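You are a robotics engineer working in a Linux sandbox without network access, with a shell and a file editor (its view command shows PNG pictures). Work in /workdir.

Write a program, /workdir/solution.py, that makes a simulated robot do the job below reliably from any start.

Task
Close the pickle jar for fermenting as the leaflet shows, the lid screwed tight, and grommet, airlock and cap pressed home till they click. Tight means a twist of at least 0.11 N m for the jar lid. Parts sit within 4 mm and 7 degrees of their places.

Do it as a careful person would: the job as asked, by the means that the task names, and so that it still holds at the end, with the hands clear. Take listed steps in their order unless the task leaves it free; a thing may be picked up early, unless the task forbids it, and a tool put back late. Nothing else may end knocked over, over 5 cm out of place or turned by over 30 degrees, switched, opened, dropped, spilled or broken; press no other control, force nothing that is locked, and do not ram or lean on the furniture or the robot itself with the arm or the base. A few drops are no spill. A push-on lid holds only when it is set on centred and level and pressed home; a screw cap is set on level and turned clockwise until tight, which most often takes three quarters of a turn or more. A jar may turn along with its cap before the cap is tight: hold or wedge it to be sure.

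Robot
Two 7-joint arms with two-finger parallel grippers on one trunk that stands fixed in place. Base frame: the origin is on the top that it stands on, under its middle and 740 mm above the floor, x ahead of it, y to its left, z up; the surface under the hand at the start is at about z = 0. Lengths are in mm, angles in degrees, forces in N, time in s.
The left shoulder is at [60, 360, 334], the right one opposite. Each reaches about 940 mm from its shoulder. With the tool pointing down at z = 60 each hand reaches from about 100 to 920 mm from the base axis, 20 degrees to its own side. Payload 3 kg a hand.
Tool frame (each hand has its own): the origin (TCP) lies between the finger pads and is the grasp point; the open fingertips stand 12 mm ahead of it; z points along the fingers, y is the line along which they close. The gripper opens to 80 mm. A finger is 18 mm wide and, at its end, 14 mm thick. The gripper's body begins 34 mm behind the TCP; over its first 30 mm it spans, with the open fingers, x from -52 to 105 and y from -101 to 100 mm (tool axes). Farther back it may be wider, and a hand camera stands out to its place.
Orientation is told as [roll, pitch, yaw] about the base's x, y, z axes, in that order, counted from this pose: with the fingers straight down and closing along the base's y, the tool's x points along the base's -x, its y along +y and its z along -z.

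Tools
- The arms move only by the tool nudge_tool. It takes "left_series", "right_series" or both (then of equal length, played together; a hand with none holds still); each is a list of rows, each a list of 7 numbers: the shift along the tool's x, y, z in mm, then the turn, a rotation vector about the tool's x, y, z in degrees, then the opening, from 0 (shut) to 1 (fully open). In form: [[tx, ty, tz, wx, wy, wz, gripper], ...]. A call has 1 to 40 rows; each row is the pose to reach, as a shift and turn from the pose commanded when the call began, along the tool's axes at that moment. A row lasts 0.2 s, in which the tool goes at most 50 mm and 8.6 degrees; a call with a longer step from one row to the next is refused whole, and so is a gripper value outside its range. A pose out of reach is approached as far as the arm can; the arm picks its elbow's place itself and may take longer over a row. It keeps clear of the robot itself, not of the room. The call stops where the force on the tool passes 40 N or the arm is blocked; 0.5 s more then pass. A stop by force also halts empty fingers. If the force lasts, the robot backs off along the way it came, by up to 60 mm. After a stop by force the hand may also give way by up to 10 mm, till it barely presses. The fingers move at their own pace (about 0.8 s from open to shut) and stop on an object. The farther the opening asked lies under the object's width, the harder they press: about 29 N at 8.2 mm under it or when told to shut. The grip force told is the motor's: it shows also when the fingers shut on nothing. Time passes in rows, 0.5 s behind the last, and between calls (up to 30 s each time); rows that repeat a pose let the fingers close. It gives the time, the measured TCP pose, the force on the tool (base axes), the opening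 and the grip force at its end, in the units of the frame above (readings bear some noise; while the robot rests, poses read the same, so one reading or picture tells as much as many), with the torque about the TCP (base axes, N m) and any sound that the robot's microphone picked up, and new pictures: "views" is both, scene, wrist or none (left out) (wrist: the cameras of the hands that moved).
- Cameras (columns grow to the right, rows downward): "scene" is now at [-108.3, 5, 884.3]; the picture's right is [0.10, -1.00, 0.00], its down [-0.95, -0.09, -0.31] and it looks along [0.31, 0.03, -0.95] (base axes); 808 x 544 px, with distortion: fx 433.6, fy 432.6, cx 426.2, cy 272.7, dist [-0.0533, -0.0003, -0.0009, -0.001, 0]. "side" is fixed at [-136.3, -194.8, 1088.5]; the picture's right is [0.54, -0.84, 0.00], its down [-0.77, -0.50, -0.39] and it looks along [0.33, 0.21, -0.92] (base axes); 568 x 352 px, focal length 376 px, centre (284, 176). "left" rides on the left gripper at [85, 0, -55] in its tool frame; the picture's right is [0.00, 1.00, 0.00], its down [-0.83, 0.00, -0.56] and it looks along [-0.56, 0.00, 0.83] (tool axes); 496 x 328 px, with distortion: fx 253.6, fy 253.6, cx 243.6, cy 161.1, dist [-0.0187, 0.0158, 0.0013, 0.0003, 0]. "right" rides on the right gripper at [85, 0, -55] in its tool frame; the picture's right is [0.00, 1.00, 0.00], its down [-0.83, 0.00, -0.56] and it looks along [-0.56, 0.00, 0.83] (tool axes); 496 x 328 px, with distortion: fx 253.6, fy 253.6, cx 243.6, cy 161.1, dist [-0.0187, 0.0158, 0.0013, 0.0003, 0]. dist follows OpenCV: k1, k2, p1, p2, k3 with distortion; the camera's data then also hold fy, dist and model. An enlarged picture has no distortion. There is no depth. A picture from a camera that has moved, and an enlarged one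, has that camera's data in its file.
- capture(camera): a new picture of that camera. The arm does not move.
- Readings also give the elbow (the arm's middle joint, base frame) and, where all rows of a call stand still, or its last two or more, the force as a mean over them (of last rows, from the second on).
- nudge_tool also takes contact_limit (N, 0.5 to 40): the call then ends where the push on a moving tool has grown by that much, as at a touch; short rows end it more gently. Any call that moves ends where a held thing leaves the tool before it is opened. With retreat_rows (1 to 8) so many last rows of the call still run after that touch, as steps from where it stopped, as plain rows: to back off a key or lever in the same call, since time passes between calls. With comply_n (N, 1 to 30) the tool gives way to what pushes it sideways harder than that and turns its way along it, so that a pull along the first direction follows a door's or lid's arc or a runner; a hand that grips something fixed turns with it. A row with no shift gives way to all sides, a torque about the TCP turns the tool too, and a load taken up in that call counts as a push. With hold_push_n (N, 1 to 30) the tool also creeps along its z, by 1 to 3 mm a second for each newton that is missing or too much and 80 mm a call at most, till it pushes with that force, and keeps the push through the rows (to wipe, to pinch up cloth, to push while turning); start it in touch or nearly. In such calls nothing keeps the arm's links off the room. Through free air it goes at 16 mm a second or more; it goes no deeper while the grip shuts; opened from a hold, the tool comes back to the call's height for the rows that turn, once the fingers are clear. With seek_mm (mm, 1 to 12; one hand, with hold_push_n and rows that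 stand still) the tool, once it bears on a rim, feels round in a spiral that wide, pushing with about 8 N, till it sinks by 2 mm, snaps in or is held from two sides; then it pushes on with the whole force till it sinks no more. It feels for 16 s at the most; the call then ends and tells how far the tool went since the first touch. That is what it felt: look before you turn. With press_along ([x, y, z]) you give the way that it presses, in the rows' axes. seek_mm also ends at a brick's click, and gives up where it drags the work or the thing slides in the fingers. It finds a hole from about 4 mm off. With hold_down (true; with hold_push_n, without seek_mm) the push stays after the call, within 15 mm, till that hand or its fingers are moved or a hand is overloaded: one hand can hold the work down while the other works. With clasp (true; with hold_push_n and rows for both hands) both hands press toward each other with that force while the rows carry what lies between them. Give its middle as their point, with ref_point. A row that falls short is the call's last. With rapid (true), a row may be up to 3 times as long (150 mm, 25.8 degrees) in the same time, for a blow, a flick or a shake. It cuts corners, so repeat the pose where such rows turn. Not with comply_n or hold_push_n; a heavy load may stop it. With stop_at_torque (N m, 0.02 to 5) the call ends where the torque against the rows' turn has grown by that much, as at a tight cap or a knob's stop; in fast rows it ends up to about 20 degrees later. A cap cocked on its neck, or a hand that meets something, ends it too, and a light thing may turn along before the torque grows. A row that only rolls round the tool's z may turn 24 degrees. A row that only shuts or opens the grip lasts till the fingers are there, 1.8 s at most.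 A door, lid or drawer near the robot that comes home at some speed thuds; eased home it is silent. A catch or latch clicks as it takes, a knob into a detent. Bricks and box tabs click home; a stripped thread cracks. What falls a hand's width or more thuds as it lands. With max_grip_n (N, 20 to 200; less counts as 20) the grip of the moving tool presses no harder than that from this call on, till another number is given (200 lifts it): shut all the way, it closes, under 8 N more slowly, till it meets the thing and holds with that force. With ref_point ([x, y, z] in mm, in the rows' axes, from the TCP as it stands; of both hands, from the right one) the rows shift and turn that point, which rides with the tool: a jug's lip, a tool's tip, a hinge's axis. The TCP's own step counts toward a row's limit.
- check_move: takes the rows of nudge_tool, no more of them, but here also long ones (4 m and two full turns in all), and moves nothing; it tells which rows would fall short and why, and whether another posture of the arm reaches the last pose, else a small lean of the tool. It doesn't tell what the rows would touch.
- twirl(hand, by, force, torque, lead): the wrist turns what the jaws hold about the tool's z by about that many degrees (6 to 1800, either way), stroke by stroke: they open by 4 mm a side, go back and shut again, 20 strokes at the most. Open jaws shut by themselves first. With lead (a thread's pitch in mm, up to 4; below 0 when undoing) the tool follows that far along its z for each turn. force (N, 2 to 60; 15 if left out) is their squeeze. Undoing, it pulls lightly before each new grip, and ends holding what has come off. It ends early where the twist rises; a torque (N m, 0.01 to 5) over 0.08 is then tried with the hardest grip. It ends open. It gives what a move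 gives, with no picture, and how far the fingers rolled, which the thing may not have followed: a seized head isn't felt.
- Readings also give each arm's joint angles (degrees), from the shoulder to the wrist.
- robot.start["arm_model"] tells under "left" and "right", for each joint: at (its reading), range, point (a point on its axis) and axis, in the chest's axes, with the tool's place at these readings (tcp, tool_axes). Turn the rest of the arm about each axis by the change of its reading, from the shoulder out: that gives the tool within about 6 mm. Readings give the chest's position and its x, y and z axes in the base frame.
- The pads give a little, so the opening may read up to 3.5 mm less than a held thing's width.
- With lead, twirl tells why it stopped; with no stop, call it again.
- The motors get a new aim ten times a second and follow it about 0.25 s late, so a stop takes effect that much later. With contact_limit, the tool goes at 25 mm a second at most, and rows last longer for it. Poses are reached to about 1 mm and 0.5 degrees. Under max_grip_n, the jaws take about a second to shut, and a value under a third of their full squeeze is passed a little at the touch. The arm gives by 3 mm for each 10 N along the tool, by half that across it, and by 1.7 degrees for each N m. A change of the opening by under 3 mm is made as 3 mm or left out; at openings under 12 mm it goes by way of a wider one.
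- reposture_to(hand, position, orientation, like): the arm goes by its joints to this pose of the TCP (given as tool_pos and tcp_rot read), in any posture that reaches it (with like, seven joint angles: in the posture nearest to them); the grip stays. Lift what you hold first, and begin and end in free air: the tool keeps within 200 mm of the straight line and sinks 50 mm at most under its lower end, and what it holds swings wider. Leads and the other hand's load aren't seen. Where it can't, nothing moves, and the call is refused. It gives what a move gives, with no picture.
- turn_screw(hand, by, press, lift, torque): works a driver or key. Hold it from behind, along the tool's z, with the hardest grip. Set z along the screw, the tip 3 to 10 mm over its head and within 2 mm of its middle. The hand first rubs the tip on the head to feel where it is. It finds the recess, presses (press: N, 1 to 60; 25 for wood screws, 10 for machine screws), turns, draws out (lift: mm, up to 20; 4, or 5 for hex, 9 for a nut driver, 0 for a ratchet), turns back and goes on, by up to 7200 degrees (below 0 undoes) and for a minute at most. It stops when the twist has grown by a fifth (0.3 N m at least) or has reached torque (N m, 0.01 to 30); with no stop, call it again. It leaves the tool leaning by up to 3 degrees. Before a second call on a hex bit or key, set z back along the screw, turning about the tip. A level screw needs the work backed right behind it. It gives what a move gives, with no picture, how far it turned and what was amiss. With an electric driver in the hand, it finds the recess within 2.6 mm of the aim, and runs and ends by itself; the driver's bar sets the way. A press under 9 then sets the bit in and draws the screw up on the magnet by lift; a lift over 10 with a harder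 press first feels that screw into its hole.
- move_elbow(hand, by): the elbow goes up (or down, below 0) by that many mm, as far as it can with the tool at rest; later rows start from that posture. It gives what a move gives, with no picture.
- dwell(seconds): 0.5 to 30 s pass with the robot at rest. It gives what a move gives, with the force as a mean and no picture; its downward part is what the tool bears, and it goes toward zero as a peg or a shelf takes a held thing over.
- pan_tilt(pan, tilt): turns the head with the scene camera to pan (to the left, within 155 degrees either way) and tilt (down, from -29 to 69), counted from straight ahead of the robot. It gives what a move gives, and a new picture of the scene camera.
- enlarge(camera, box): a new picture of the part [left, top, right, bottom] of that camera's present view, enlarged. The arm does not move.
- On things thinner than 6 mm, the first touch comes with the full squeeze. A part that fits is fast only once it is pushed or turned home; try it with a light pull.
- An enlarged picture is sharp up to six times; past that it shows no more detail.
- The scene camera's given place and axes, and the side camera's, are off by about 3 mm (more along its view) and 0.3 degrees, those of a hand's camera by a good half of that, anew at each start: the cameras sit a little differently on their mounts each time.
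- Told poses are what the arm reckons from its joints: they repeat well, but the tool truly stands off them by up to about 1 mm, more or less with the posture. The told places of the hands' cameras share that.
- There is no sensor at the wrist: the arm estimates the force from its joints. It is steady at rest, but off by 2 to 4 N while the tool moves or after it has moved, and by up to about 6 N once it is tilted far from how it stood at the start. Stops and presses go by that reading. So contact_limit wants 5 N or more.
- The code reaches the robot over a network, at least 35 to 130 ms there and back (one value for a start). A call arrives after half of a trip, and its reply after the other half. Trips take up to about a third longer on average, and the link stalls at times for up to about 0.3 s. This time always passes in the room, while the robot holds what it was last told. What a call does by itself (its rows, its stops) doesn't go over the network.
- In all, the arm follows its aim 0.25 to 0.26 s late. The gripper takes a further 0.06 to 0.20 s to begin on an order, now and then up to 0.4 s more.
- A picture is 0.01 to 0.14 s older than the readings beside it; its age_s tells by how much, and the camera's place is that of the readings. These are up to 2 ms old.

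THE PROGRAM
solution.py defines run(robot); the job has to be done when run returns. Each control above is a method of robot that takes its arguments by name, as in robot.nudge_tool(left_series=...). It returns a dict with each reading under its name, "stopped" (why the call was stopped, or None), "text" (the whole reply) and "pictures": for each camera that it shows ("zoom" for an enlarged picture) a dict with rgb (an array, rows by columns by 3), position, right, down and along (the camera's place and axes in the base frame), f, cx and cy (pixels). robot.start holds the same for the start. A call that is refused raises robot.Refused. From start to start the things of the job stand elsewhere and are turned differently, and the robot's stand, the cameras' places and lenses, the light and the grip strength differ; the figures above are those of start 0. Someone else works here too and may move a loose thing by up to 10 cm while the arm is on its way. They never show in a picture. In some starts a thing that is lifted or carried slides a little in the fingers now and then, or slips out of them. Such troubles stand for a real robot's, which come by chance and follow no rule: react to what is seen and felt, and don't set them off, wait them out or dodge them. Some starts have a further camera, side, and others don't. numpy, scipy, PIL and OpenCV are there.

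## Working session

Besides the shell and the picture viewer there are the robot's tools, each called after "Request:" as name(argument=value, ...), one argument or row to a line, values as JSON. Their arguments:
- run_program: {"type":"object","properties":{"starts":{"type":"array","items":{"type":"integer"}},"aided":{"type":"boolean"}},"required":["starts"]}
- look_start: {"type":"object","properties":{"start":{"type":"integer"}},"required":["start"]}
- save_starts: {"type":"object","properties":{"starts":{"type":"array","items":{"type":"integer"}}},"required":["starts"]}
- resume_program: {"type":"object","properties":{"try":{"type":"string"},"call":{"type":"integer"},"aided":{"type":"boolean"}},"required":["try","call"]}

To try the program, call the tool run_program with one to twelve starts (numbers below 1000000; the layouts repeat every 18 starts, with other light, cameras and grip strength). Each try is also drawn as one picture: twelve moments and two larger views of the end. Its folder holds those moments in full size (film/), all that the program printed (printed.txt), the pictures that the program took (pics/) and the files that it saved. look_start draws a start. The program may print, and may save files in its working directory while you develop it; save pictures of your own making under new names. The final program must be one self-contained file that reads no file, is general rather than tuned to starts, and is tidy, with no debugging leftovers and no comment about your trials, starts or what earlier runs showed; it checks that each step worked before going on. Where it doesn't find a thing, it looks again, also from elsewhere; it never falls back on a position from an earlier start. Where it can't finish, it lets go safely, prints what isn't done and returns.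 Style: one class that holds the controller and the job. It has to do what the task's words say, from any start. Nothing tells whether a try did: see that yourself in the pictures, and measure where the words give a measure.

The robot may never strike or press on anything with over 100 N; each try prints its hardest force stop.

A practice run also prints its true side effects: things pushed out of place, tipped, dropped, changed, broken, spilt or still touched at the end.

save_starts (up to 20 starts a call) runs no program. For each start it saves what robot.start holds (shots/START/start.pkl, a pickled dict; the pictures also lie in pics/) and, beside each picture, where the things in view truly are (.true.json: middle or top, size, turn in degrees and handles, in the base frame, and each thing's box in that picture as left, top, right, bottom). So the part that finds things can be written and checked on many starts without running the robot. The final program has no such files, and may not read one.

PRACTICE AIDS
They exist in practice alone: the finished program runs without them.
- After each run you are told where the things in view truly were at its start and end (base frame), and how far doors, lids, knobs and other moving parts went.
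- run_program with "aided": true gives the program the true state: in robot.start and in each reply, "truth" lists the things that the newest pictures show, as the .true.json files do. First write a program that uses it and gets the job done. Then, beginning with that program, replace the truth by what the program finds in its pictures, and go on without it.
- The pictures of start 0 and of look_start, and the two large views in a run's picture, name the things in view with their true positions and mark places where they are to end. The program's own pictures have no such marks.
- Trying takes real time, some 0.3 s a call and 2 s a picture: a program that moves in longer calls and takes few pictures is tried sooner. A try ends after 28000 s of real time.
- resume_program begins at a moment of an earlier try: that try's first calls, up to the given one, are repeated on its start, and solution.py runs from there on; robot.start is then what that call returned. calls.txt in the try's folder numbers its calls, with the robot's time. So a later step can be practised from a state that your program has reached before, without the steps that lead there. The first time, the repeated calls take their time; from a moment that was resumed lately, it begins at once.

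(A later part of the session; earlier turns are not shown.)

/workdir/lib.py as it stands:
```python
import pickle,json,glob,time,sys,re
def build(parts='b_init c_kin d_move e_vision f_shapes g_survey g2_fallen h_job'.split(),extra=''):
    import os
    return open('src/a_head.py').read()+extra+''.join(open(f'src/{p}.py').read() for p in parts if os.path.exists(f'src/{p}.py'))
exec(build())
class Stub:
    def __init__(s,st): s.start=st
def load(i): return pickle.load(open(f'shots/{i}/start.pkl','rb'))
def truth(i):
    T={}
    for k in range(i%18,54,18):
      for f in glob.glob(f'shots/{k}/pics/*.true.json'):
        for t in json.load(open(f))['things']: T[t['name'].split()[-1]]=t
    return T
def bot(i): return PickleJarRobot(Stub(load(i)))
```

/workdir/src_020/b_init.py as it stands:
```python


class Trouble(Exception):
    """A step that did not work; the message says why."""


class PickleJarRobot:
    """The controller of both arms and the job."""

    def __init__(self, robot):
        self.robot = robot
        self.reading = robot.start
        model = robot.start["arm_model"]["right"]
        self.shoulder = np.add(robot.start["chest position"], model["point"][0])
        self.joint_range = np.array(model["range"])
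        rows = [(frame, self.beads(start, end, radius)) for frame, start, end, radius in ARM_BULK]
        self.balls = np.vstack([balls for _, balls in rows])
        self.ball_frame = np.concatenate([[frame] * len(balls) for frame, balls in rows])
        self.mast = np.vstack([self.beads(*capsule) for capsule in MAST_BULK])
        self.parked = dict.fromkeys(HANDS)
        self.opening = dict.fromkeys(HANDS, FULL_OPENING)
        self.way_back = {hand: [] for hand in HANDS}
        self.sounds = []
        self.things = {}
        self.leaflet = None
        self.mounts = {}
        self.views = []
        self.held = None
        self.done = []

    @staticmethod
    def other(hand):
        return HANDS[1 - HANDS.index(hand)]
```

```bash
cd /workdir && cat mk.sh && wc -l src/*.py && cat e3.py && cat e.py && ls runs | tail -5
```

```text
python3 - "$1" <<'G'
import lib,sys
open('solution.py','w').write(lib.build()+open('devlog.py').read()+open(sys.argv[1] or 'e.py').read())
G
  127 src/a_head.py
   33 src/b_init.py
  197 src/c_kin.py
  129 src/d_move.py
   86 src/e_vision.py
  103 src/f_shapes.py
  118 src/g2_fallen.py
  267 src/g_survey.py
  426 src/h_job.py
 1486 total
_pick=Logged.pick_up; DROPPED=[]
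def pick_and_drop(j,name):
    _pick(j,name)
    if name not in TUMBLERS or name in DROPPED: return
    DROPPED.append(name); rng=np.random.default_rng([int(abs(x)*7) for x in j.things['jar'][0]]+[len(DROPPED)]); hand=j.held[0]; w=j.reading[hand+'_width']
    if name in FOOT_HEIGHTS and rng.random()<.6:
        j.move(hand,*j.way_back[hand][1]); j.way_back[hand]=j.way_back[hand][:1]
        row=j.row(hand,*j.way_back[hand][0]); row=row/np.linalg.norm(row[:3])*38
        j.call('nudge_tool',**{hand+'_series':[[*map(float,row*k),(w+(10 if name=='grommet' else 4))/80] for k in (.5,1.5,2.5,3.5)]})
    else:
        spots=j.free_spots(name)
        for lean,h in ([(150,190),(130,150)] if name!='airlock' and rng.random()<.7 else [])+[(85,70),(55,45),(0,100)]:
            if any(j.carry_to(s+h*UP,20,lean=lean) for s in spots[:3]): break
        j.grip(hand,w+12)
    j.opening[hand]=w+12; j.call('dwell',seconds=3); j.grip(hand,79); log('   DROPPED',name); j.check_held()
Logged.pick_up=pick_and_drop
def run(robot):
    j=Logged(robot); t0=time.time()
    try: j.run()
    except Exception: log(traceback.format_exc()); print(traceback.format_exc()[-300:])
    print('real',round(time.time()-t0),'attempts',j.tries,[h[:7] for h in j.heard])
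def run(robot):
    j=Logged(robot); t0=time.time()
    try: j.run()
    except Exception: log(traceback.format_exc()); print(traceback.format_exc()[-300:])
    print('real',round(time.time()-t0),'attempts',j.tries,[h[:7] for h in j.heard])
020_start47
020_start48
020_start49
020_start50
020_start51
```

```bash
cd /workdir && cat src/a_head.py src/b_init.py src/h_job.py
```

```text
"""Closes a pickle jar for fermenting: press, weight, lid, grommet, airlock, bell and cap."""
from collections import namedtuple
from contextlib import suppress

import cv2
import numpy as np
from scipy.ndimage import gaussian_filter
from scipy.optimize import minimize
from scipy.spatial.transform import Rotation

HANDS = ("left", "right")
UP = np.array([0.0, 0.0, 1.0])
TOOL_DOWN = np.diag([-1.0, 1.0, -1.0])
MIRROR = {"right": np.array([1.0, 1.0, 1.0]), "left": np.array([1.0, -1.0, 1.0])}

# The right arm's links (offset, length, twist); the left arm is its mirror image.
LINKS = [(0, 0, 0), (0, 0, -90), (0, 316, 90), (82.5, 0, 90), (-82.5, 384, -90), (0, 0, 90), (88, 0, 90)]
JOINT_SIGN = np.array([1, 1, 1, -1, 1, -1, 1])
JOINT_ZERO = np.array([0, 0, 0, 0, 0, 180, 0])
WRIST_TO_TCP = 207.0

# The arm's bulk as capsules: frame (0 base, 1 to 7 links, 8 tool), two ends, radius.
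ARM_BULK = [
    (0, (0, 0, -303), (0, 0, -223), 72), (0, (-85, 0, -278), (0, 0, -263), 65),
    (0, (-120, -60, -323), (20, -40, -323), 35), (0, (-120, 60, -323), (20, 40, -323), 35),
    (1, (0, 0, -190), (0, 0, -130), 58), (1, (0, 0, -130), (0, -65, -10), 56), (1, (0, -75, 0), (0, 0, 0), 58),
    (2, (0, 0, 0), (0, 0, 75), 58), (2, (0, -10, 65), (0, -130, 0), 56), (2, (0, -130, 0), (0, -190, 0), 57),
    (3, (0, 0, -120), (0, 0, -70), 57), (3, (0, 0, -70), (82, 55, 0), 54), (3, (82, 0, 0), (82, 60, 0), 54),
    (4, (0, 0, 0), (0, 0, 60), 54), (4, (0, 0, 55), (-82, 70, 0), 54), (4, (-82, 70, 0), (-82, 120, 0), 57),
    (5, (0, 0, -260), (0, 0, -215), 57), (5, (0, 20, -210), (0, 75, -140), 38),
    (5, (0, 75, -140), (0, 95, -30), 34), (5, (0, 20, 0), (0, 82, 0), 50),
    (6, (0, 0, -10), (0, 0, 15), 48), (6, (0, 0, 10), (88, 0, 0), 46), (6, (88, 40, 0), (88, -25, 0), 47),
    (7, (0, 0, 55), (0, 0, 85), 45),
    (8, (0, -75, -85), (0, 75, -85), 30), (8, (0, -80, -58), (0, 80, -58), 24),
    (8, (30, 0, -100), (90, 0, -68), 13), (8, (102, -8, -68), (102, 8, -68), 7), (8, (95, -8, -55), (95, 8, -55), 7),
    (8, (82, -8, -63), (82, 8, -63), 7), (8, (-45, -9, -49), (-45, 9, -49), 7), (8, (-31, -7, -45), (-31, 7, -45), 10),
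    (8, (-33, -4, -63), (-33, 4, -63), 13),
]
FOOT_KEEP_OUT = (105.0, 190.0)
KEEP_OUT = (10, 14, 22, 20, 20, 20, 20, 20, 20)
MAST_BULK = [((0, 0, 0), (0, 0, 40), 48), ((30, 0, 95), (-90, 0, 95), 30), ((0, 0, 100), (-160, 0, 880), 22),
             ((-160, 0, 890), (-115, 0, 890), 70)]
PARKED = (-12.0, 0.0, 62.0, 0.0, 130.0, 0.0)
PARK_HEADINGS = (20.0, 50.0, 80.0, 110.0)
FULL_OPENING = 80.0
AMPLE = 25.0
LIFT = 26.0
TRAVEL_HEIGHT = 400.0
REAR_LIMIT, FRONT_LIMIT, RAILING_HEIGHT = -190.0, 655.0, 260.0
LEAST_BEND = 35.0
POSTURE_DOUBT = 12.0

# Edges of a finger's pad in the tool's frame, y counted from the pad's face.
FINGER_EDGES = [((10.2, 8.5, -6), (10.2, 8.5, 8)), ((9.5, 7.2, -6.9), (-6.5, 7.2, -6.9))]
PIXEL_MIDDLE = 0.5
UNCOVERED = 1e4
FAINT_EDGE = 0.12
TRUST = 0.08

FINGER_BOXES = [((-10, -1, -8), (11, 15, 11)), ((-11, 6, -40), (12, 45, -8))]
# Each thing as a stack of cylinders (radius, from, to) and the further circles (radius, height) that show on it.
SHAPES = {
    "jar": ([(49, 0, 12), (46.8, 12, 136), (40.75, 150, 170)],
            [(37.25, 170), (42, 163.5), (42.2, 160.5), (43.25, 121), (8.9, 121)]),
    "press": ([(34.9, 0.8, 3.3), (6.3, 3.3, 39.4)], []),
    "weight": ([(32.6, 1.3, 13.6), (13, 13.6, 28.4)], [(7.3, 29.1)]),
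    "lid": ([(45.1, 1.6, 16.3), (20.8, 16.3, 34.3)], [(7.3, 34.8)]),
    "grommet": ([(6.6, 0.4, 9), (11.4, 9, 18.4)], [(5.5, 18)]),
    "airlock": ([(3.7, 1.5, 19), (6.7, 19, 25), (16, 32.4, 82)], [(14, 81.8)]),
    "bell": ([(10.8, 2, 41.5)], [(9, 43)]),
    "cap": ([(18.7, 0, 13)], []),
    "block": ([(60, 0, 28)], []),
}
LEAFLET = (420.0, 193.0, 265.0)
WOOD, WOOD_SPREAD = (0.24, -0.42), (0.2, 0.28)
# Colours relative to the wood (log red/green, log blue/green, log green) and how widely they vary.
COLOURS = {
    "wood": ((0, 0, 0), (0.06, 0.09, 0.45)),
    "leaflet": ((-0.19, 0.3, 0.2), (0.08, 0.1, 0.35)),
    "jar": ((-0.31, -0.1, -0.21), (0.12, 0.18, 0.35)),
    "lid": ((-0.18, 0.29, 0.46), (0.07, 0.1, 0.25)),
    "weight": ((-0.34, 0.47, -0.05), (0.09, 0.11, 0.3)),
    "press": ((-0.39, -0.35, -0.07), (0.13, 0.2, 0.4)),
    "cap": ((0.77, 0.25, -0.68), (0.28, 0.22, 0.4)),
    "bell": ((0.01, -0.72, 0.12), (0.11, 0.28, 0.45)),
    "grommet": ((-0.14, 0.31, -1.3), (0.16, 0.2, 0.4)),
    "airlock": ((-0.19, 0.32, 0.3), (0.08, 0.1, 0.3)),
}
# The radius of each thing where it lies ready, and heights above the table at which it is that wide.
SLICES = {"jar": (44, (100, 135)), "lid": (45, (14,)), "weight": (33, (12,)), "press": (35, (3,)),
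          "cap": (19, (9,)), "bell": (11, (10, 36)), "grommet": (11, (34,)), "airlock": (16, (48, 84))}
FOOT_HEIGHTS = {"grommet": 19.0, "airlock": 8.0}
BLOCK_HEIGHT = 28.0
# The light parts, which may fall any way up: how far from the foot their bulk lies, and where they are then gripped.
TUMBLERS = {"grommet": (11.5, 13.7), "airlock": (54.0, 64.0), "bell": (22.0, 35.0), "cap": (6.5, 6.5)}
HOLLOW, MOUTH_SHADE = ("bell", "cap"), -0.1
TABLE_MIDDLE, TABLE_SPANS = (240.0, 0.0), (400.0, 680.0)
LOOKOUTS = [(230, -230, 560), (230, 230, 560), (450, 260, 560), (450, -260, 560), (330, 0, 560), (300, 480, 560)]
CAMERA_PITCH = 34.0
SIGHTED, JAR_SIGHTED, FITS, GLASS_FITS, OVERLAPS = 0.4, 0.24, 0.27, 0.18, 0.65
LEAFLET_RANGE = 560.0
SLIDE, RAISE = np.eye(6)[:2], np.eye(6)[2:3]

# The parts in the leaflet's order: what each goes onto, the height of its foot once it is home, how far above that
# it may stop when lowered lightly, how high above its foot it is gripped, its width there, how far the fingers
# open for it, how hard they may squeeze it and how far the tool may slant when it puts the part on.
Part = namedtuple("Part", "base seat leeway grasp width opening squeeze slant")
PARTS = {
    "press": Part("jar", 125.0, 5.0, 33.0, 12.5, 36.0, 200, 8),
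    "weight": Part("press", 128.0, 5.0, 28.0, 25.6, 46.0, 200, 8),
    "lid": Part("jar", 157.0, 3.5, 31.0, 41.1, 64.0, 200, 8),
    "grommet": Part("lid", 182.0, 12.0, 24.0, 17.5, 42.0, 20, 52),
    "airlock": Part("grommet", 181.5, 12.0, 68.0, 31.0, 52.0, 200, 72),
    "bell": Part("airlock", 217.5, 8.0, 43.0, 21.4, 42.0, 20, 8),
    "cap": Part("airlock", 253.0, 5.0, 14.0, 36.9, 58.0, 20, 52),
}
PUSH_FITS = ("grommet", "airlock", "cap")
# Tilts of the tool and offsets from a part's axis, the plainest first, for parts that stand close to an arm's foot.
GRASP_TIERS = [((0,), (0,)), ((-15, 15), (0,)), ((-24, -32, 30, 45), (0, 4)), ((-32, -38, -45, 55), (4, 7))]
FALLEN_TIERS = [(range(-55, 56, 5), (0,))]
STANDING_LEANS, LYING_LEANS = (0, 6, 12), (90, 95, 100, 105, 110)
ATTEMPTS = 5
ARM_GIVE = 0.3
FULL_PUSH = 36.0
LID_THREAD = 6.0
FEELING = np.array([(0, 0), (1.8, 0), (-1.8, 0), (0, 1.5), (0, -1.5)])
STROKE, STROKE_PUSH, TIGHT_TORQUE = 150.0, 18.0, 0.3


class PickleJarRobot:
    """The controller of both arms and the job."""

    def __init__(self, robot):
        self.robot = robot
        self.reading = robot.start
        model = robot.start["arm_model"]["right"]
        self.shoulder = np.add(robot.start["chest position"], model["point"][0])
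        self.joint_range = np.array(model["range"])
        rows = [(frame, self.beads(start, end, radius)) for frame, start, end, radius in ARM_BULK]
        self.balls = np.vstack([balls for _, balls in rows])
        self.ball_frame = np.concatenate([[frame] * len(balls) for frame, balls in rows])
        self.mast = np.vstack([self.beads(*capsule) for capsule in MAST_BULK])
        self.parked = dict.fromkeys(HANDS)
        self.opening = dict.fromkeys(HANDS, FULL_OPENING)
        self.way_back = {hand: [] for hand in HANDS}
        self.dead_ends = {hand: [] for hand in HANDS}
        self.attempt = 0
        self.sounds = []
        self.things = {}
        self.leaflet = None
        self.mounts = {}
        self.views = []
        self.held = None
        self.stray = None
        self.stack = []
        self.done = []

    @staticmethod
    def other(hand):
        return HANDS[1 - HANDS.index(hand)]

    # ------------------------------------------------------------------ taking and setting down

    def jar_hands(self):
        """The hands that can work straight above the jar."""
        place = self.things["jar"][0] + (PARTS["press"].seat + PARTS["press"].grasp) * UP
        options = [(place, self.rotation(0, 0, yaw), 0, 150 * UP) for yaw in range(-180, 180, 30)]
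        return [hand for hand in HANDS if self.plan([hand], options, ignore=["jar"] + self.stack)]

    @staticmethod
    def angle(one, another):
        return np.degrees(np.arccos(np.clip(one @ another, -1, 1)))

    def grasps(self, name, place, axis, tilts, offsets):
        """Poses of the tool from which a part can be gripped; those that point at its top cost least."""
        standing, options = self.angle(axis, UP) < 1, []
        for tilt in tilts:
            overhang = 12 * np.cos(np.radians(tilt)) + 9 * np.sin(np.radians(abs(tilt)))
            point = place + (PARTS[name].grasp - 12 + overhang) * UP
            if not standing:
                bulk, point = place + np.outer(TUMBLERS[name], axis)
                point[2] = max(point[2], self.floor(bulk) + 2 + overhang)
            for yaw in np.degrees(np.arctan2(axis[1], axis[0])) + np.arange(-180, 180, 10):
                axes = self.rotation(0, tilt, yaw)
                ahead, cost = self.unit(axes[:, 2] * [1, 1, 0]), self.angle(-axes[:, 2], axis) * (0.1 if standing else 3)
                if abs(axes[:, 1] @ axis) < 0.02:
                    options += [(point - offset * ahead, axes, cost + offset, 35 * (UP - axes[:, 2])) for offset in offsets]
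        return options

    def beside(self, name):
        """The things that the hand has to come close to when it takes this part."""
        apart = np.linalg.norm((self.things[name][0] - self.things.get("block", [np.inf])[0])[:2])
        return (name, "block") if apart < self.extent("block")[0] + self.extent(name)[0] else (name,)

    def reach_for(self, name):
        """Brings a hand above a part, as upright as there is room for, and gives its plan."""
        handy = self.jar_hands()
        for least_room in (5, 0):
            for tier in GRASP_TIERS if self.angle(self.things[name][1], UP) < 1 else FALLEN_TIERS:
                for hands in (handy, [hand for hand in HANDS if hand not in handy]):
                    plans = self.plan(hands, self.grasps(name, *self.things[name], *tier), PARTS[name].opening,
                                      self.beside(name), (name, *self.things[name]))
                    plan = self.approach([plan for plan in plans if plan["room"] > least_room])
                    if plan:
                        return plan
        raise RuntimeError(f"no hand can reach the {name}")

    def hover_over(self, name):
        """Brings the open fingers just above a part that two looks show at rest; gives the hand and where to grip."""
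        for _ in range(5):
            plan, expected = self.reach_for(name), self.things[name][0]
            hand, axes = plan["hand"], plan["axes"]
            self.grip(hand, PARTS[name].opening)
            if self.glance(hand):
                continue
            self.descend(hand, plan["hover"], axes)
            if self.glance(hand):
                continue
            found, quality = self.pinpoint(hand, name, 20)
            place = plan["place"] + found - expected
            if quality > FITS:
                self.note(name, found)
                if (self.hand_gap(place[None], axes[None], PARTS[name].opening, self.beside(name))[0] <= 0
                        or not self.reachable(hand, [place + LIFT * UP, place], axes)):
                    continue
                self.descend(hand, place + LIFT * UP, axes, within=0.8)
                again, quality = self.pinpoint(hand, name, 5)
                if quality > FITS and np.linalg.norm(again - found) < 2.5:
                    return hand, place + (again - found) / 2, axes
                self.move(hand, plan["hover"], axes)
            if not self.glance(hand) and quality <= FITS:
                break
        raise RuntimeError(f"the {name} does not stand where it was seen")

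    def pick_up(self, name):
        hand, place, axes = self.hover_over(name)
        stopped = self.glide(hand, place, axes, pace=5, contact_limit=8)
        if self.pose(hand)[0][2] > place[2] + 3:
            raise self.blocked(hand, stopped)
        self.stray = name if name in TUMBLERS else None
        self.grip(hand, 0, PARTS[name].squeeze)
        foot, axis = self.things.pop(name)
        tool, axes = self.pose(hand)
        self.held = (hand, name, (foot - tool) @ axes * [1, 0, 1], self.unit(axis @ axes * [1, 0, 1]))
        self.check_held()
        self.move(hand, tool + LIFT * UP, axes, pace=8)
        self.measure_held()

    def upright(self, axes, lean=0.0):
        """The tool's axes, turned as little as will set the held part upright, or leaning by so many degrees."""
        axis = axes @ self.held[3]
        goal = np.cos(np.radians(lean)) * UP + np.sin(np.radians(lean)) * self.unit(axis * [1, 1, 0])
        return Rotation.align_vectors([goal], [axis])[0].as_matrix() @ axes

    def carry_to(self, foot, lift, ignore=(), wrist_spare=0.0, lean=0.0):
        """Carries the held part till its foot is so far above this place; tells whether it got there."""
        hand, name, offset, _ = self.held
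        turns = [self.upright(self.rotation(0, 0, yaw), lean) for yaw in range(-180, 180, 15)]
        options = [(foot - axes @ offset, axes, 0, lift * UP) for axes in turns]
        request = ([hand], options, PARTS[name].opening, ignore, (name, foot, UP))
        plan = self.approach(self.plan(*request, wrist_spare) or self.plan(*request))
        if plan and not self.glance(hand):
            self.descend(hand, plan["hover"], plan["axes"])
            return True
        return False

    def bring_foot(self, foot, within, lean=0.0):
        """Sets the held part upright with its foot at this place."""
        hand, name, offset, _ = self.held
        axes = self.upright(self.pose(hand)[1], lean)
        if not self.way_clear(hand, [foot - axes @ offset], axes):
            raise RuntimeError(f"the {hand} arm has no room to set the {name} upright")
        self.move(hand, foot - axes @ offset, axes, pace=5, within=within, contact_limit=8)

    def lower(self, height, force=6.0):
        """Lowers the held part till its foot is at this height or it touches, and gives the height that it is at."""
        hand = self.held[0]
        place, axes = self.pose(hand)
        self.glide(hand, place + (height - self.held_part()[1][2]) * UP, axes, pace=2, contact_limit=force)
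        self.check_held()
        return self.held_part()[1][2]

    def push(self, hand):
        """How hard the hand presses downward."""
        return self.reading[hand + "_force"][2]

    def let_go(self, hand, clear=LIFT):
        """Takes the load off what the hand holds, opens the fingers a little and lifts them clear."""
< truncated lines 289-291 >
...E * (self.push(hand) - 4) * UP, axes, pace=3)
        self.grip(hand, self.reading[hand + "_width"] + (16 if self.held[1] == "grommet" else 10))
        self.held = None
        self.move(hand, place + clear * UP, axes, pace=12)

    def free_spots(self, name):
        """A few roomy places on the bare table from which a hand that reaches the jar could take the part."""
        ground = self.ground(TABLE_MIDDLE, TABLE_SPANS, 20)
        wood = np.max([self.layer(view, "wood", ground, 0)[..., 2] for view in self.views], axis=0)
        spots = ground[self.average(wood, np.ones((7, 7))) > 0.85]
        room = np.minimum(self.fixed_gap(spots[:, None] + 20 * UP, np.zeros(1), ()), 0.7 * (FRONT_LIMIT - spots[:, 0]))
        far = np.linalg.norm(spots - self.things["jar"][0], axis=1) + np.abs(spots[:, 1])
        handy, found = self.jar_hands(), []
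        for spot in spots[np.argsort(far - 4 * np.minimum(room, 160) + 1e4 * (room < 100))][:min(60, (room >= 100).sum()):4]:
            plans = len(found) < 5 and self.plan(handy, self.grasps(name, spot, UP, *GRASP_TIERS[0]), PARTS[name].opening)
            found += [spot] if plans and plans[0]["room"] > 12 else []
        return found

    def set_down(self):
        """Puts the held part on a free spot: standing if the hand can manage that, else on its side."""
        hand, name = self.held[:2]
        spots = self.free_spots(name)
        for lean in STANDING_LEANS * (name != "airlock") + LYING_LEANS * (name in TUMBLERS):
            rest = -self.surface(name, 0 * UP, Rotation.from_euler("y", lean, degrees=True).apply(UP))[:, 2].min()
            for spot in spots:
                if self.carry_to(spot + (rest + 2) * UP, 65, lean=lean):
                    self.measure_held(strict=False)
                    self.bring_foot(spot + (rest + 9) * UP, 2, lean)
                    self.lower(rest - 1.5)
                    foot, axis = self.held_part()[1:]
                    self.things[name] = (foot, axis) if lean in LYING_LEANS else (foot * [1, 1, 0], UP)
                    self.let_go(hand, 45)
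                    return
        raise RuntimeError(f"there is no free spot for the {name}")

    def held_squarely(self):
        """Whether the held part can go onto the jar as it is gripped."""
        hand, name, offset, axis = self.held
        centred = np.linalg.norm(np.cross(offset, axis)) < (4 if PARTS[name].slant < 10 else 12)
        return centred and self.angle(axis, -UP) < PARTS[name].slant and hand in self.jar_hands()

    def fetch(self, name):
        """Takes a part, and sets it down to take it anew till it can go onto the jar as it is held; gives the hand."""
        for _ in range(4):
            if not self.held:
                self.pick_up(name)
            if self.held_squarely():
                return self.held[0]
            self.set_down()
            place, axis = self.things[name]
            if name in TUMBLERS and not self.locate(name, place + TUMBLERS[name][0] * axis):
                raise RuntimeError(f"the {name} has not stayed where it was put down")
        raise RuntimeError(f"the {name} cannot be taken the right way up")

    # ------------------------------------------------------------------ mounting

    def stack_top(self):
        return max(self.things[name][0][2] + self.extent(name)[1] for name in ["jar"] + self.stack)

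    def seat(self, name):
        return np.r_[self.things[PARTS[name].base][0][:2], PARTS[name].seat]

    def sight(self, hand, name, span):
        """Measures anew where a thing of the jar's stack stands."""
        place, quality = self.pinpoint(hand, name, span)
        if quality < FITS:
            raise RuntimeError(f"the {name} does not stand where it was seen")
        self.note(name, place)

    def line_up(self):
        """Carries the held part to the jar and lines it up, by sight, just above what it goes onto."""
        hand, name = self.held[:2]
        base, top = PARTS[name].base, self.stack_top()
        for _ in range(3):
            if self.carry_to(self.seat(name), top + 55 - PARTS[name].seat, ["jar"] + self.stack, 85 * (name == "lid")):
                break
        else:
            raise RuntimeError(f"the {name} cannot be brought to the jar")
        self.measure_held()
        self.sight(hand, self.vessel(), 30)
        for height, within in ((top + 30, 2), (top + 14, 1)):
            self.bring_foot(np.r_[self.seat(name)[:2], height], within)
            self.sight(hand, base, 9 if base == "press" else 4)
        self.measure_held()

    def clicked(self):
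        """Whether the part has been heard to snap home, and nothing to pop out since."""
        heard = " ".join(self.sounds)
        return heard.count("snap") > heard.count("pop")

    def press_home(self, hand):
        """Presses down step by step till it clicks or the full push has been held for a moment."""
        for _ in range(16):
            if self.clicked() or self.push(hand) > FULL_PUSH - 2:
                break
            place, axes = self.pose(hand)
            self.glide(hand, place - np.clip(ARM_GIVE * (FULL_PUSH - self.push(hand)), 1, 2.5) * UP, axes, pace=1)
        if not self.clicked():
            self.call("dwell", seconds=1.0)

    def roll_range(self, hand):
        """How far the tool can roll anticlockwise and clockwise where it is."""
        place, axes = self.pose(hand)
        other = self.joints(self.other(hand))
        reach = []
        for sense in (-1, 1):
            joints, angle = self.joints(hand)[None], 0
            while angle < STROKE:
                turned = axes @ Rotation.from_euler("z", sense * (angle + 10), degrees=True).as_matrix()
                joints, reached = self.follow(hand, joints, place[None], turned[None], 3)
                if not reached[0] or self.clearance(hand, joints, other, ["jar"] + self.stack)[0] < 6:
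                    break
                angle += 10
            reach.append(angle)
        return reach

    def twist(self, hand, angle, torque):
        """Turns the gripped lid clockwise while pressing on it; gives how far it turned and whether it resisted."""
        axes = self.pose(hand)[1]
        rolls = np.r_[np.zeros(5), np.linspace(0, angle, int(np.ceil(abs(angle) / 4.3)) + 1)[1:]]
        stopped = self.play(hand, np.outer(rolls, np.eye(6)[5]), hold_push_n=STROKE_PUSH, stop_at_torque=torque)
        return Rotation.from_matrix(axes.T @ self.pose(hand)[1]).as_rotvec(degrees=True)[2], bool(stopped)

    def grip_lid(self, hand, axes):
        """Grips the lid on the jar by its boss, with the tool rolled so."""
        place = self.things["lid"][0]
        tool = np.r_[place[:2], max(place[2], PARTS["lid"].seat) + PARTS["lid"].grasp + 1.5]
        self.move(hand, tool + 12 * UP, axes, within=0.8)
        self.glide(hand, tool, axes, pace=5, contact_limit=8)
        self.grip(hand, 0)
        self.held = (hand, "lid", (place - self.pose(hand)[0]) @ axes * [0, 0, 1], -UP)
        self.check_held()

    def screw_lid(self, hand):
        """Screws the lid on stroke by stroke, pressing so that the jar stays, till it is down and resists twice."""
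        home = self.pose(hand)[1]
        back, ahead = self.roll_range(hand)
        ahead = min(ahead, max(STROKE / 2, STROKE - back))
        back = min(back, STROKE - ahead)
        start = home @ Rotation.from_euler("z", -back, degrees=True).as_matrix()
        angle, resisted, tight = ahead, False, False
        for _ in range(1 + int(1300 / max(back + ahead, 60))):
            if not self.held:
                self.move(hand, self.pose(hand)[0], home if tight else start)
                self.things["lid"] = (self.pinpoint(hand, "lid", 5, rise=4)[0], UP)
                if tight and self.things["lid"][0][2] < PARTS["lid"].seat + 2.5:
                    return
                self.grip_lid(hand, start)
                angle = back + ahead
            turned, stopped = self.twist(hand, angle, TIGHT_TORQUE * (1.3 if resisted else 1))
            tight, resisted = resisted and stopped and turned < 20, stopped
            self.things["lid"] = (np.r_[self.seat("lid")[:2], self.held_part()[1][2]], UP)
            self.let_go(hand)
        raise RuntimeError("the lid does not get tight")

    def insert(self, name):
        """Lines the held part up and lowers it into its place, feeling round if it lands on the rim."""
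        hand, part = self.held[0], PARTS[name]
        self.line_up()
        self.sounds, axes = [], self.pose(hand)[1]
        lowest = part.seat + LID_THREAD * (name == "lid")
        if name == "bell":
            fingertips = self.pose(hand)[0][2] - np.abs(axes[2]) @ [11, 0, 12]
            lowest = self.stack_top() + 4 + self.held_part()[1][2] - fingertips
        across = np.array([np.cross(axes[:, 1], UP), axes[:, 1] * [1, 1, 0]])
        for shift in FEELING:
            self.bring_foot(np.r_[self.seat(name)[:2], self.stack_top() + 3] + shift @ across, 0.5)
            short = self.lower(lowest - 2) - lowest
            if short < part.leeway:
                return
            self.bring_foot(self.held_part()[1] + 5 * UP, 2)
        raise RuntimeError(f"the {name} stops {short:.0f} mm above its place")

    def over_stack(self, name):
        """Brings a free hand straight above a part on the jar and gives that hand."""
        place = self.seat(name) + max(self.extent(name)[1], self.stack_top() - PARTS[name].seat) * UP
        options = [(place, self.rotation(0, 0, yaw), 0, 55 * UP) for yaw in range(-180, 180, 30)]
        plan = self.approach(self.plan(HANDS, options, ignore=["jar"] + self.stack, wrist_spare=85 * (name == "lid")))
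        if not plan:
            raise RuntimeError(f"no hand can reach the {name} on the jar")
        self.grip(plan["hand"], PARTS[name].opening)
        self.descend(plan["hand"], plan["hover"], plan["axes"])
        self.sight(plan["hand"], self.vessel(), 20)
        return plan["hand"]

    def tamp(self, name):
        """Presses a push fit home from above with the fingertips; gives the hand."""
        hand, leeway = self.over_stack(name), PARTS[name].leeway
        hover, axes = self.pose(hand)
        self.inspect(hand, name, leeway + 2)
        place = self.seat(name) + (self.extent(name)[1] + 12) * UP
        self.grip(hand, 14 * (name == "airlock"))
        self.move(hand, place + (leeway + 5) * UP, axes, pace=8, within=0.8, contact_limit=8)
        self.glide(hand, place - 4 * UP, axes, pace=2, contact_limit=6)
        self.press_home(hand)
        self.move(hand, hover, axes, pace=12)
        self.grip(hand, PARTS[name].opening)
        return hand

    def inspect(self, hand, name, within=6.0):
        """Makes sure, in a close-up, that a part sits in its place."""
        self.things[name] = (self.seat(name), UP)
        place, quality = self.pinpoint(hand, name, 5, rise=within + 1, trust=TRUST)
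        if quality < FITS or abs(place[2] - PARTS[name].seat) > within:
            raise RuntimeError(f"the {name} does not sit in its place")

    def put_on(self, name):
        """Takes a part and puts it in its place on the jar; of the lid it keeps hold. Gives the hand."""
        hand = self.fetch(name)
        self.insert(name)
        # The cap is pressed only once it is let go: in the grip it would lever the airlock out.
        if name in ("grommet", "airlock"):
            self.press_home(hand)
        self.things[name] = (self.seat(name), UP)
        self.stack.append(name)
        if name != "lid":
            self.let_go(hand, 50)
        return hand

    def mount(self, name):
        """Puts a part on the jar unless it is there already, makes it fast and checks that."""
        hand = self.over_stack(name) if name in self.stack else self.put_on(name)
        if name == "lid":
            self.screw_lid(hand)
        if name in PUSH_FITS and not self.clicked():
            hand = self.tamp(name)
        self.inspect(hand, name)
        if name in PUSH_FITS and "snap" not in " ".join(self.sounds):
            if self.attempt < 2:
                raise RuntimeError(f"the {name} has not clicked home")
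            print(f"The {name} is pressed into its place, but no click was heard.")

    def back_away(self):
        """Takes both hands up to travel height, with a held part unless it is on the jar."""
        if self.held:
            with suppress(RuntimeError):
                self.check_held()
        if self.held and self.held[1] in self.stack:
            self.let_go(self.held[0])
        for hand in HANDS:
            if not (self.held and self.held[0] == hand) and self.opening[hand] == 0:
                self.grip(hand, self.reading[hand + "_width"] + 10)
            self.rise(hand)

    def recover(self, name):
        """Backs away after a mishap and looks where things are now."""
        self.back_away()
        if self.held and self.attempt > 2:
            self.set_down()
        if name in TUMBLERS and self.attempt > 1:
            self.stray = name
        self.survey([self.vessel()] + [name] * (name in self.loose()))
        if name == self.stray and not self.held:
            if self.find_stray(name):
                self.stack = self.done.copy()
            elif name not in self.stack:
                raise RuntimeError(f"the {name} was not found again")

    def persevere(self, name):
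        """Mounts a part, in several attempts if need be."""
        for attempt in range(ATTEMPTS):
            self.attempt = attempt
            try:
                if attempt:
                    self.recover(name)
                return self.mount(name)
            except (RuntimeError, self.robot.Refused):
                if attempt == ATTEMPTS - 1:
                    raise

    def retire(self):
        """Lets go of what is still held, on a free spot or else right below the hand, and takes the hands clear."""
        with suppress(RuntimeError, self.robot.Refused):
            self.back_away()
            if self.held:
                self.set_down()
        with suppress(RuntimeError, self.robot.Refused):
            if self.held:
                self.lower(-2)
                self.let_go(self.held[0], 45)
        with suppress(RuntimeError, self.robot.Refused):
            self.back_away()

    def run(self):
        """Does the job, or as much of it as it can, and tells what is left."""
        try:
            for hand in HANDS:
                self.calibrate(hand, self.robot.start["pictures"][hand])
            self.survey(SLICES)
            for name in PARTS:
                self.persevere(name)
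                self.done.append(name)
            print("The jar is closed: " + ", ".join(self.done) + " are in their places.")
        except (RuntimeError, self.robot.Refused) as trouble:
            print(f"Stopped, because {trouble}. Not done: " + ", ".join(name for name in PARTS if name not in self.done))
        self.retire()
```

```bash
cd /workdir && sh mk.sh e3.py && python3 -c "import ast;ast.parse(open('solution.py').read())" && python3 -m pyflakes solution.py 2>/dev/null | head; cat devlog.py; cat src/d_move.py
```

```text
import pickle, time, traceback, sys
LOG=open('log.txt','w',buffering=1)
def log(*a): print(*a,file=LOG)
def r1(v): return np.round(np.asarray(v,float),1).tolist()
class Logged(PickleJarRobot):
    T={}; heard=[]; n=0; npic=0
    def call(self, control, **a):
        try: r=PickleJarRobot.call(self,control,**a)
        except self.robot.Refused as e:
            log('   REFUSED',control,str(e)[:150]); raise
        self.n+=1
        if 'truth' in r: self.T=dict(self.T,**{t['name'].split()[-1]:t for t in r['truth']})
        h=a.get('hand') or ('left' if 'left_series' in a else 'right')
        ex=[x[x.find("):")+1:][:110] for x in r['text'].split('\n') if not x.startswith(('left_','right_','time','chest','head','stops so','every row','truth')) and 'joints allow' not in x]
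        self.heard+=[x[7:] for x in ex if x.startswith('heard')]+[x[7:] for x in r['text'].split('\n') if x.startswith('heard')][:0]
        ex=[x for x in ex if 'hardest press' not in x]
        if control in('enlarge','capture'): return r
        if control=='check_move':
            if ex: log('   check',ex)
            return r
        o={k:v for k,v in a.items() if k not in('left_series','right_series','hand','position','orientation','like')}
        log('%6.1f %s %s'%(r['time'],control[:5],h[0]),r[h+'_tool_pos'],r[h+'_tcp_rot'],'F',r[h+'_force'],'Mz',r[h+'_moment'][2],'w',r[h+'_width'],r[h+'_grip_force'],np.round(r[h+'_joint angles']).astype(int).tolist() if r.get('stopped') and 'asked' not in r['stopped'] else '',o or '',ex or '')
        return r
    def err(self,name,place,axis):
        t=self.T.get(name)
        if not t: return ''
        return 'err %s tilt %s'%(r1(place+axis*t['size'][2]/2*(1 if t['tilt']<20 else 1)-t['centre']),t['tilt'])
    def fit(self,picture,name,place,axis,freedoms,spans,others=(),trust=0.):
        out=PickleJarRobot.fit(self,picture,name,place,axis,freedoms,spans,others,trust)
        self.npic+=1
        pickle.dump(dict(picture=picture,name=name,place=place,axis=axis,freedoms=freedoms,spans=spans,others=others,out=out,truth=self.T),open('fit%03d_%s.pkl'%(self.npic,name),'wb'))
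        log('   FIT%03d %s %s moved %s lean %.1f q %.2f'%(self.npic,name,r1(out[0]),r1(out[0]-place),np.degrees(np.arccos(min(1,out[1][2]))),out[2]),self.err(name,*out[:2]))
        return out
    def look(self,cameras):
        V=PickleJarRobot.look(self,cameras)
        for v in V:
            self.npic+=1
            pickle.dump(dict(view={k:x for k,x in v.items() if k not in('colour','cover')},reading={k:x for k,x in self.reading.items() if k not in('pictures','truth')},things=dict(self.things),held=self.held,done=list(self.done),leaflet=self.leaflet,truth=self.T),open('view%03d.pkl'%self.npic,'wb'))
        return V
    def look_round(self,name,spot):
        V=PickleJarRobot.look_round(self,name,spot); self.npic+=1
        pickle.dump(dict(views=[{k:x for k,x in v.items() if k not in('colour',)} for v in V],name=name,spot=spot,things=dict(self.things),leaflet=self.leaflet,truth=self.T),open('round%03d_%s.pkl'%(self.npic,name),'wb'))
        return V
    def fit_silhouette(self,views,name,centre):
        out=PickleJarRobot.fit_silhouette(self,views,name,centre); log('   SIL%03d'%self.npic,name,len(views),'views',r1(centre),r1(out[0]),'tilt %.0f q %.2f'%(self.angle(out[1],UP),out[2])); return out
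    def end_light(self,views,name,c,o):
        x=PickleJarRobot.end_light(self,views,name,c,o); log('   END',r1(o),'%.2f'%x); return x
    def locate(self,name,near):
        ok=PickleJarRobot.locate(self,name,near); t=self.T.get(name,{})
        log('   LOCATE',name,ok,r1(near),*(('tilt %.0f'%self.angle(self.things[name][1],UP),self.err(name,*self.things[name])) if ok else (t.get('centre'),t.get('tilt')))); return ok
    def bring_foot(self,foot,within,lean=0.):
        if lean or self.angle(self.held[3],-UP)>8: log('   SLANT %.0f lean %d'%(self.angle(self.held[3],-UP),lean))
        return PickleJarRobot.bring_foot(self,foot,within,lean)
    def search(self,views,name,*a,**k):
        out=PickleJarRobot.search(self,views,name,*a,**k)
        was=self.things.get(name)
        if len(views)>1 or (out[1]>0.3 and was is not None and np.linalg.norm((out[0]-was[0])[:2])>15): log('   search',name,len(views),r1(out[0]),'%.2f'%out[1],self.err(name,out[0],UP))
        return out
    def way_clear(self,*a):
        ok=PickleJarRobot.way_clear(self,*a)
        if not ok: log('   WAY not clear')
        return ok
    def approach(self,plans):
        p=PickleJarRobot.approach(self,plans)
        if plans: log('   plan',p and (p['hand'],'park',p['park'],'room',round(p['room']),r1(p['joints'])))
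        return p
def traced(n):
    f=getattr(Logged,n)
    def g(self,*a,**k):
        log('==',n,*[x for x in a if isinstance(x,str)])
        try: return f(self,*a,**k)
        except Exception as e:
            log('!!',n,repr(e)[:200]); raise
    setattr(Logged,n,g)
for n in "survey pick_up set_down insert mount screw_lid recover tamp inspect retire".split():
    if hasattr(Logged,n): traced(n)
_rec=Logged.recover; Logged.tries=[]
def _r(self,name): self.tries.append(name); return _rec(self,name)
Logged.recover=_r

    # ------------------------------------------------------------------ motion

    def call(self, control, **arguments):
        """Runs one of the robot's controls and keeps its readings and what was heard."""
        reply = getattr(self.robot, control)(**arguments)
        if "time" in reply and "left_tool_pos" in reply:
            self.reading = reply
        self.sounds += [line for line in reply["text"].splitlines() if line.startswith("heard")]
        return reply

    def pose(self, hand):
        return np.array(self.reading[hand + "_tool_pos"]), self.rotation(*self.reading[hand + "_tcp_rot"])

    def joints(self, hand):
        return np.array(self.reading[hand + "_joint angles"])

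    def row(self, hand, place, axes):
        """The shift and turn, along the tool's axes, that lead from the present pose to this one."""
        here, present = self.pose(hand)
        return np.r_[present.T @ (place - here), Rotation.from_matrix(present.T @ axes).as_rotvec(degrees=True)]

    def play(self, hand, rows, **options):
        """Plays rows of shift and turn at the present opening and gives the reason for a stop, if any."""
        series = [[*map(float, row), self.opening[hand] / FULL_OPENING] for row in rows]
        return self.call("nudge_tool", **{hand + "_series": series}, **options)["stopped"]

    def glide(self, hand, place, axes, pace=30.0, **options):
        """Goes in a straight line, easing in and out, and gives the reason for a stop, if any."""
        row = self.row(hand, place, axes)
        count = int(min(36, np.ceil(max(np.linalg.norm(row[:3]) / pace, np.linalg.norm(row[3:]) / 7, 1))))
        shares = np.linspace(0, 1, count + 1)[1:] if count < 4 else np.r_[np.arange(0.5, count) / count, 1]
        return self.play(hand, np.outer(shares, row), **options)

    def move(self, hand, place, axes, pace=30.0, within=3.0, **options):
        """Goes to a pose through free air and makes sure that the tool is there."""
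        for _ in range(4):
            miss = self.row(hand, place, axes)
            distance = np.linalg.norm(miss[:3])
            if distance < within and np.linalg.norm(miss[3:]) < max(within / 2, 0.5):
                return
            aim = place if distance > 2 else place + 0.35 * (self.pose(hand)[0] - place)
            stopped = self.glide(hand, aim, axes, pace, **options)
            if stopped:
                break
        if stopped or np.linalg.norm(self.pose(hand)[0] - place) > max(within, 3):
            raise self.blocked(hand, stopped)

    def blocked(self, hand, stopped):
        """Notes the arm's posture as one to plan round, and gives the error to raise."""
        self.dead_ends[hand].append(self.joints(hand))
        return RuntimeError(f"the {hand} hand does not get where it should ({stopped or 'out of reach'})")

    def grip(self, hand, opening, force=200):
        """Sets the fingers, waits for them and gives the width that they end at."""
        self.opening[hand] = float(np.clip(opening, 0, FULL_OPENING))
        self.play(hand, np.zeros((1 if opening else 3, 6)), max_grip_n=force)
        return self.reading[hand + "_width"]

    def reposture(self, hand, joints):
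        """Swings the arm, high above the table, into this posture."""
        place, axes = self.tool_pose(hand, joints)
        angles = Rotation.from_matrix(axes @ TOOL_DOWN).as_euler("xyz", degrees=True)
        try:
            stopped = self.call("reposture_to", hand=hand, position=place.tolist(), orientation=angles.tolist(),
                                like=np.asarray(joints, float).tolist())["stopped"]
        except self.robot.Refused:
            return False
        if stopped:
            raise RuntimeError(f"the {hand} arm was stopped on its way: {stopped}")
        return np.linalg.norm(self.pose(hand)[0] - place) < 10

    def rise(self, hand):
        """Takes the hand back up to travel height by the way that it came."""
        while self.way_back[hand]:
            place, axes = self.way_back[hand].pop()
            if place[2] > self.pose(hand)[0][2] - 2:
                self.move(hand, place, axes, pace=40, within=8)
        place, axes = self.pose(hand)
        if place[2] < TRAVEL_HEIGHT - 15:
            self.move(hand, np.r_[place[:2], TRAVEL_HEIGHT], axes, within=8)

    def park(self, hand, heading):
        """Folds an arm up out of the other's way, facing that many degrees outward."""
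        if self.parked[hand] != heading:
            self.rise(hand)
            self.parked[hand] = heading if self.reposture(hand, np.array([-heading, *PARKED])) else None
        return self.parked[hand] == heading

    def approach(self, plans):
        """Brings a hand to the top of the first plan whose way down the robot finds clear, and gives that plan."""
        distinct = []
        for plan in plans:
            if len(distinct) < 8 and not any(plan["park"] == known["park"]
                                             and np.abs(plan["joints"] - known["joints"]).max() < 8 for known in distinct):
                distinct.append(plan)
        for detour in (False, True):
            for plan in distinct[:4] if detour else distinct:
                hand = plan["hand"]
                self.rise(hand)
                if self.park(self.other(hand), plan["park"]) and (not detour or self.park(hand, PARK_HEADINGS[0])):
                    self.parked[hand] = None
                    if self.reposture(hand, plan["joints"]) and self.reachable(hand, self.waypoints(plan), plan["axes"]):
                        self.way_back[hand] = [(plan["top"], plan["axes"])]
                        return plan
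        return None

    @staticmethod
    def waypoints(plan):
        return [plan["hover"], plan["place"] + LIFT * UP, plan["place"]]

    def way_clear(self, hand, places, axes):
        """Whether the arm, as it will move from its present posture, stays clear on its way through these places."""
        corners, postures = [self.pose(hand)[0], *places], [self.joints(hand)[None]]
        for start, end in zip(corners, corners[1:]):
            for stop in np.linspace(start, end, 2 + int(np.linalg.norm(end - start) / 10))[1:]:
                postures.append(self.follow(hand, postures[-1], stop[None], axes[None], 3)[0])
        return self.link_gap(hand, np.vstack(postures)).min() > -3

    def reachable(self, hand, places, axes):
        """Whether the robot can take the hand through these places."""
        rows = [[*map(float, self.row(hand, place, axes)), self.opening[hand] / FULL_OPENING] for place in places]
        return (self.way_clear(hand, places, axes)
                and "fall short" not in self.call("check_move", **{hand + "_series": rows})["text"])

    def descend(self, hand, place, axes, **options):
        """Moves to a lower pose and notes it for the way back."""
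        self.move(hand, place, axes, **options)
        self.way_back[hand].append((np.array(place), axes))
```

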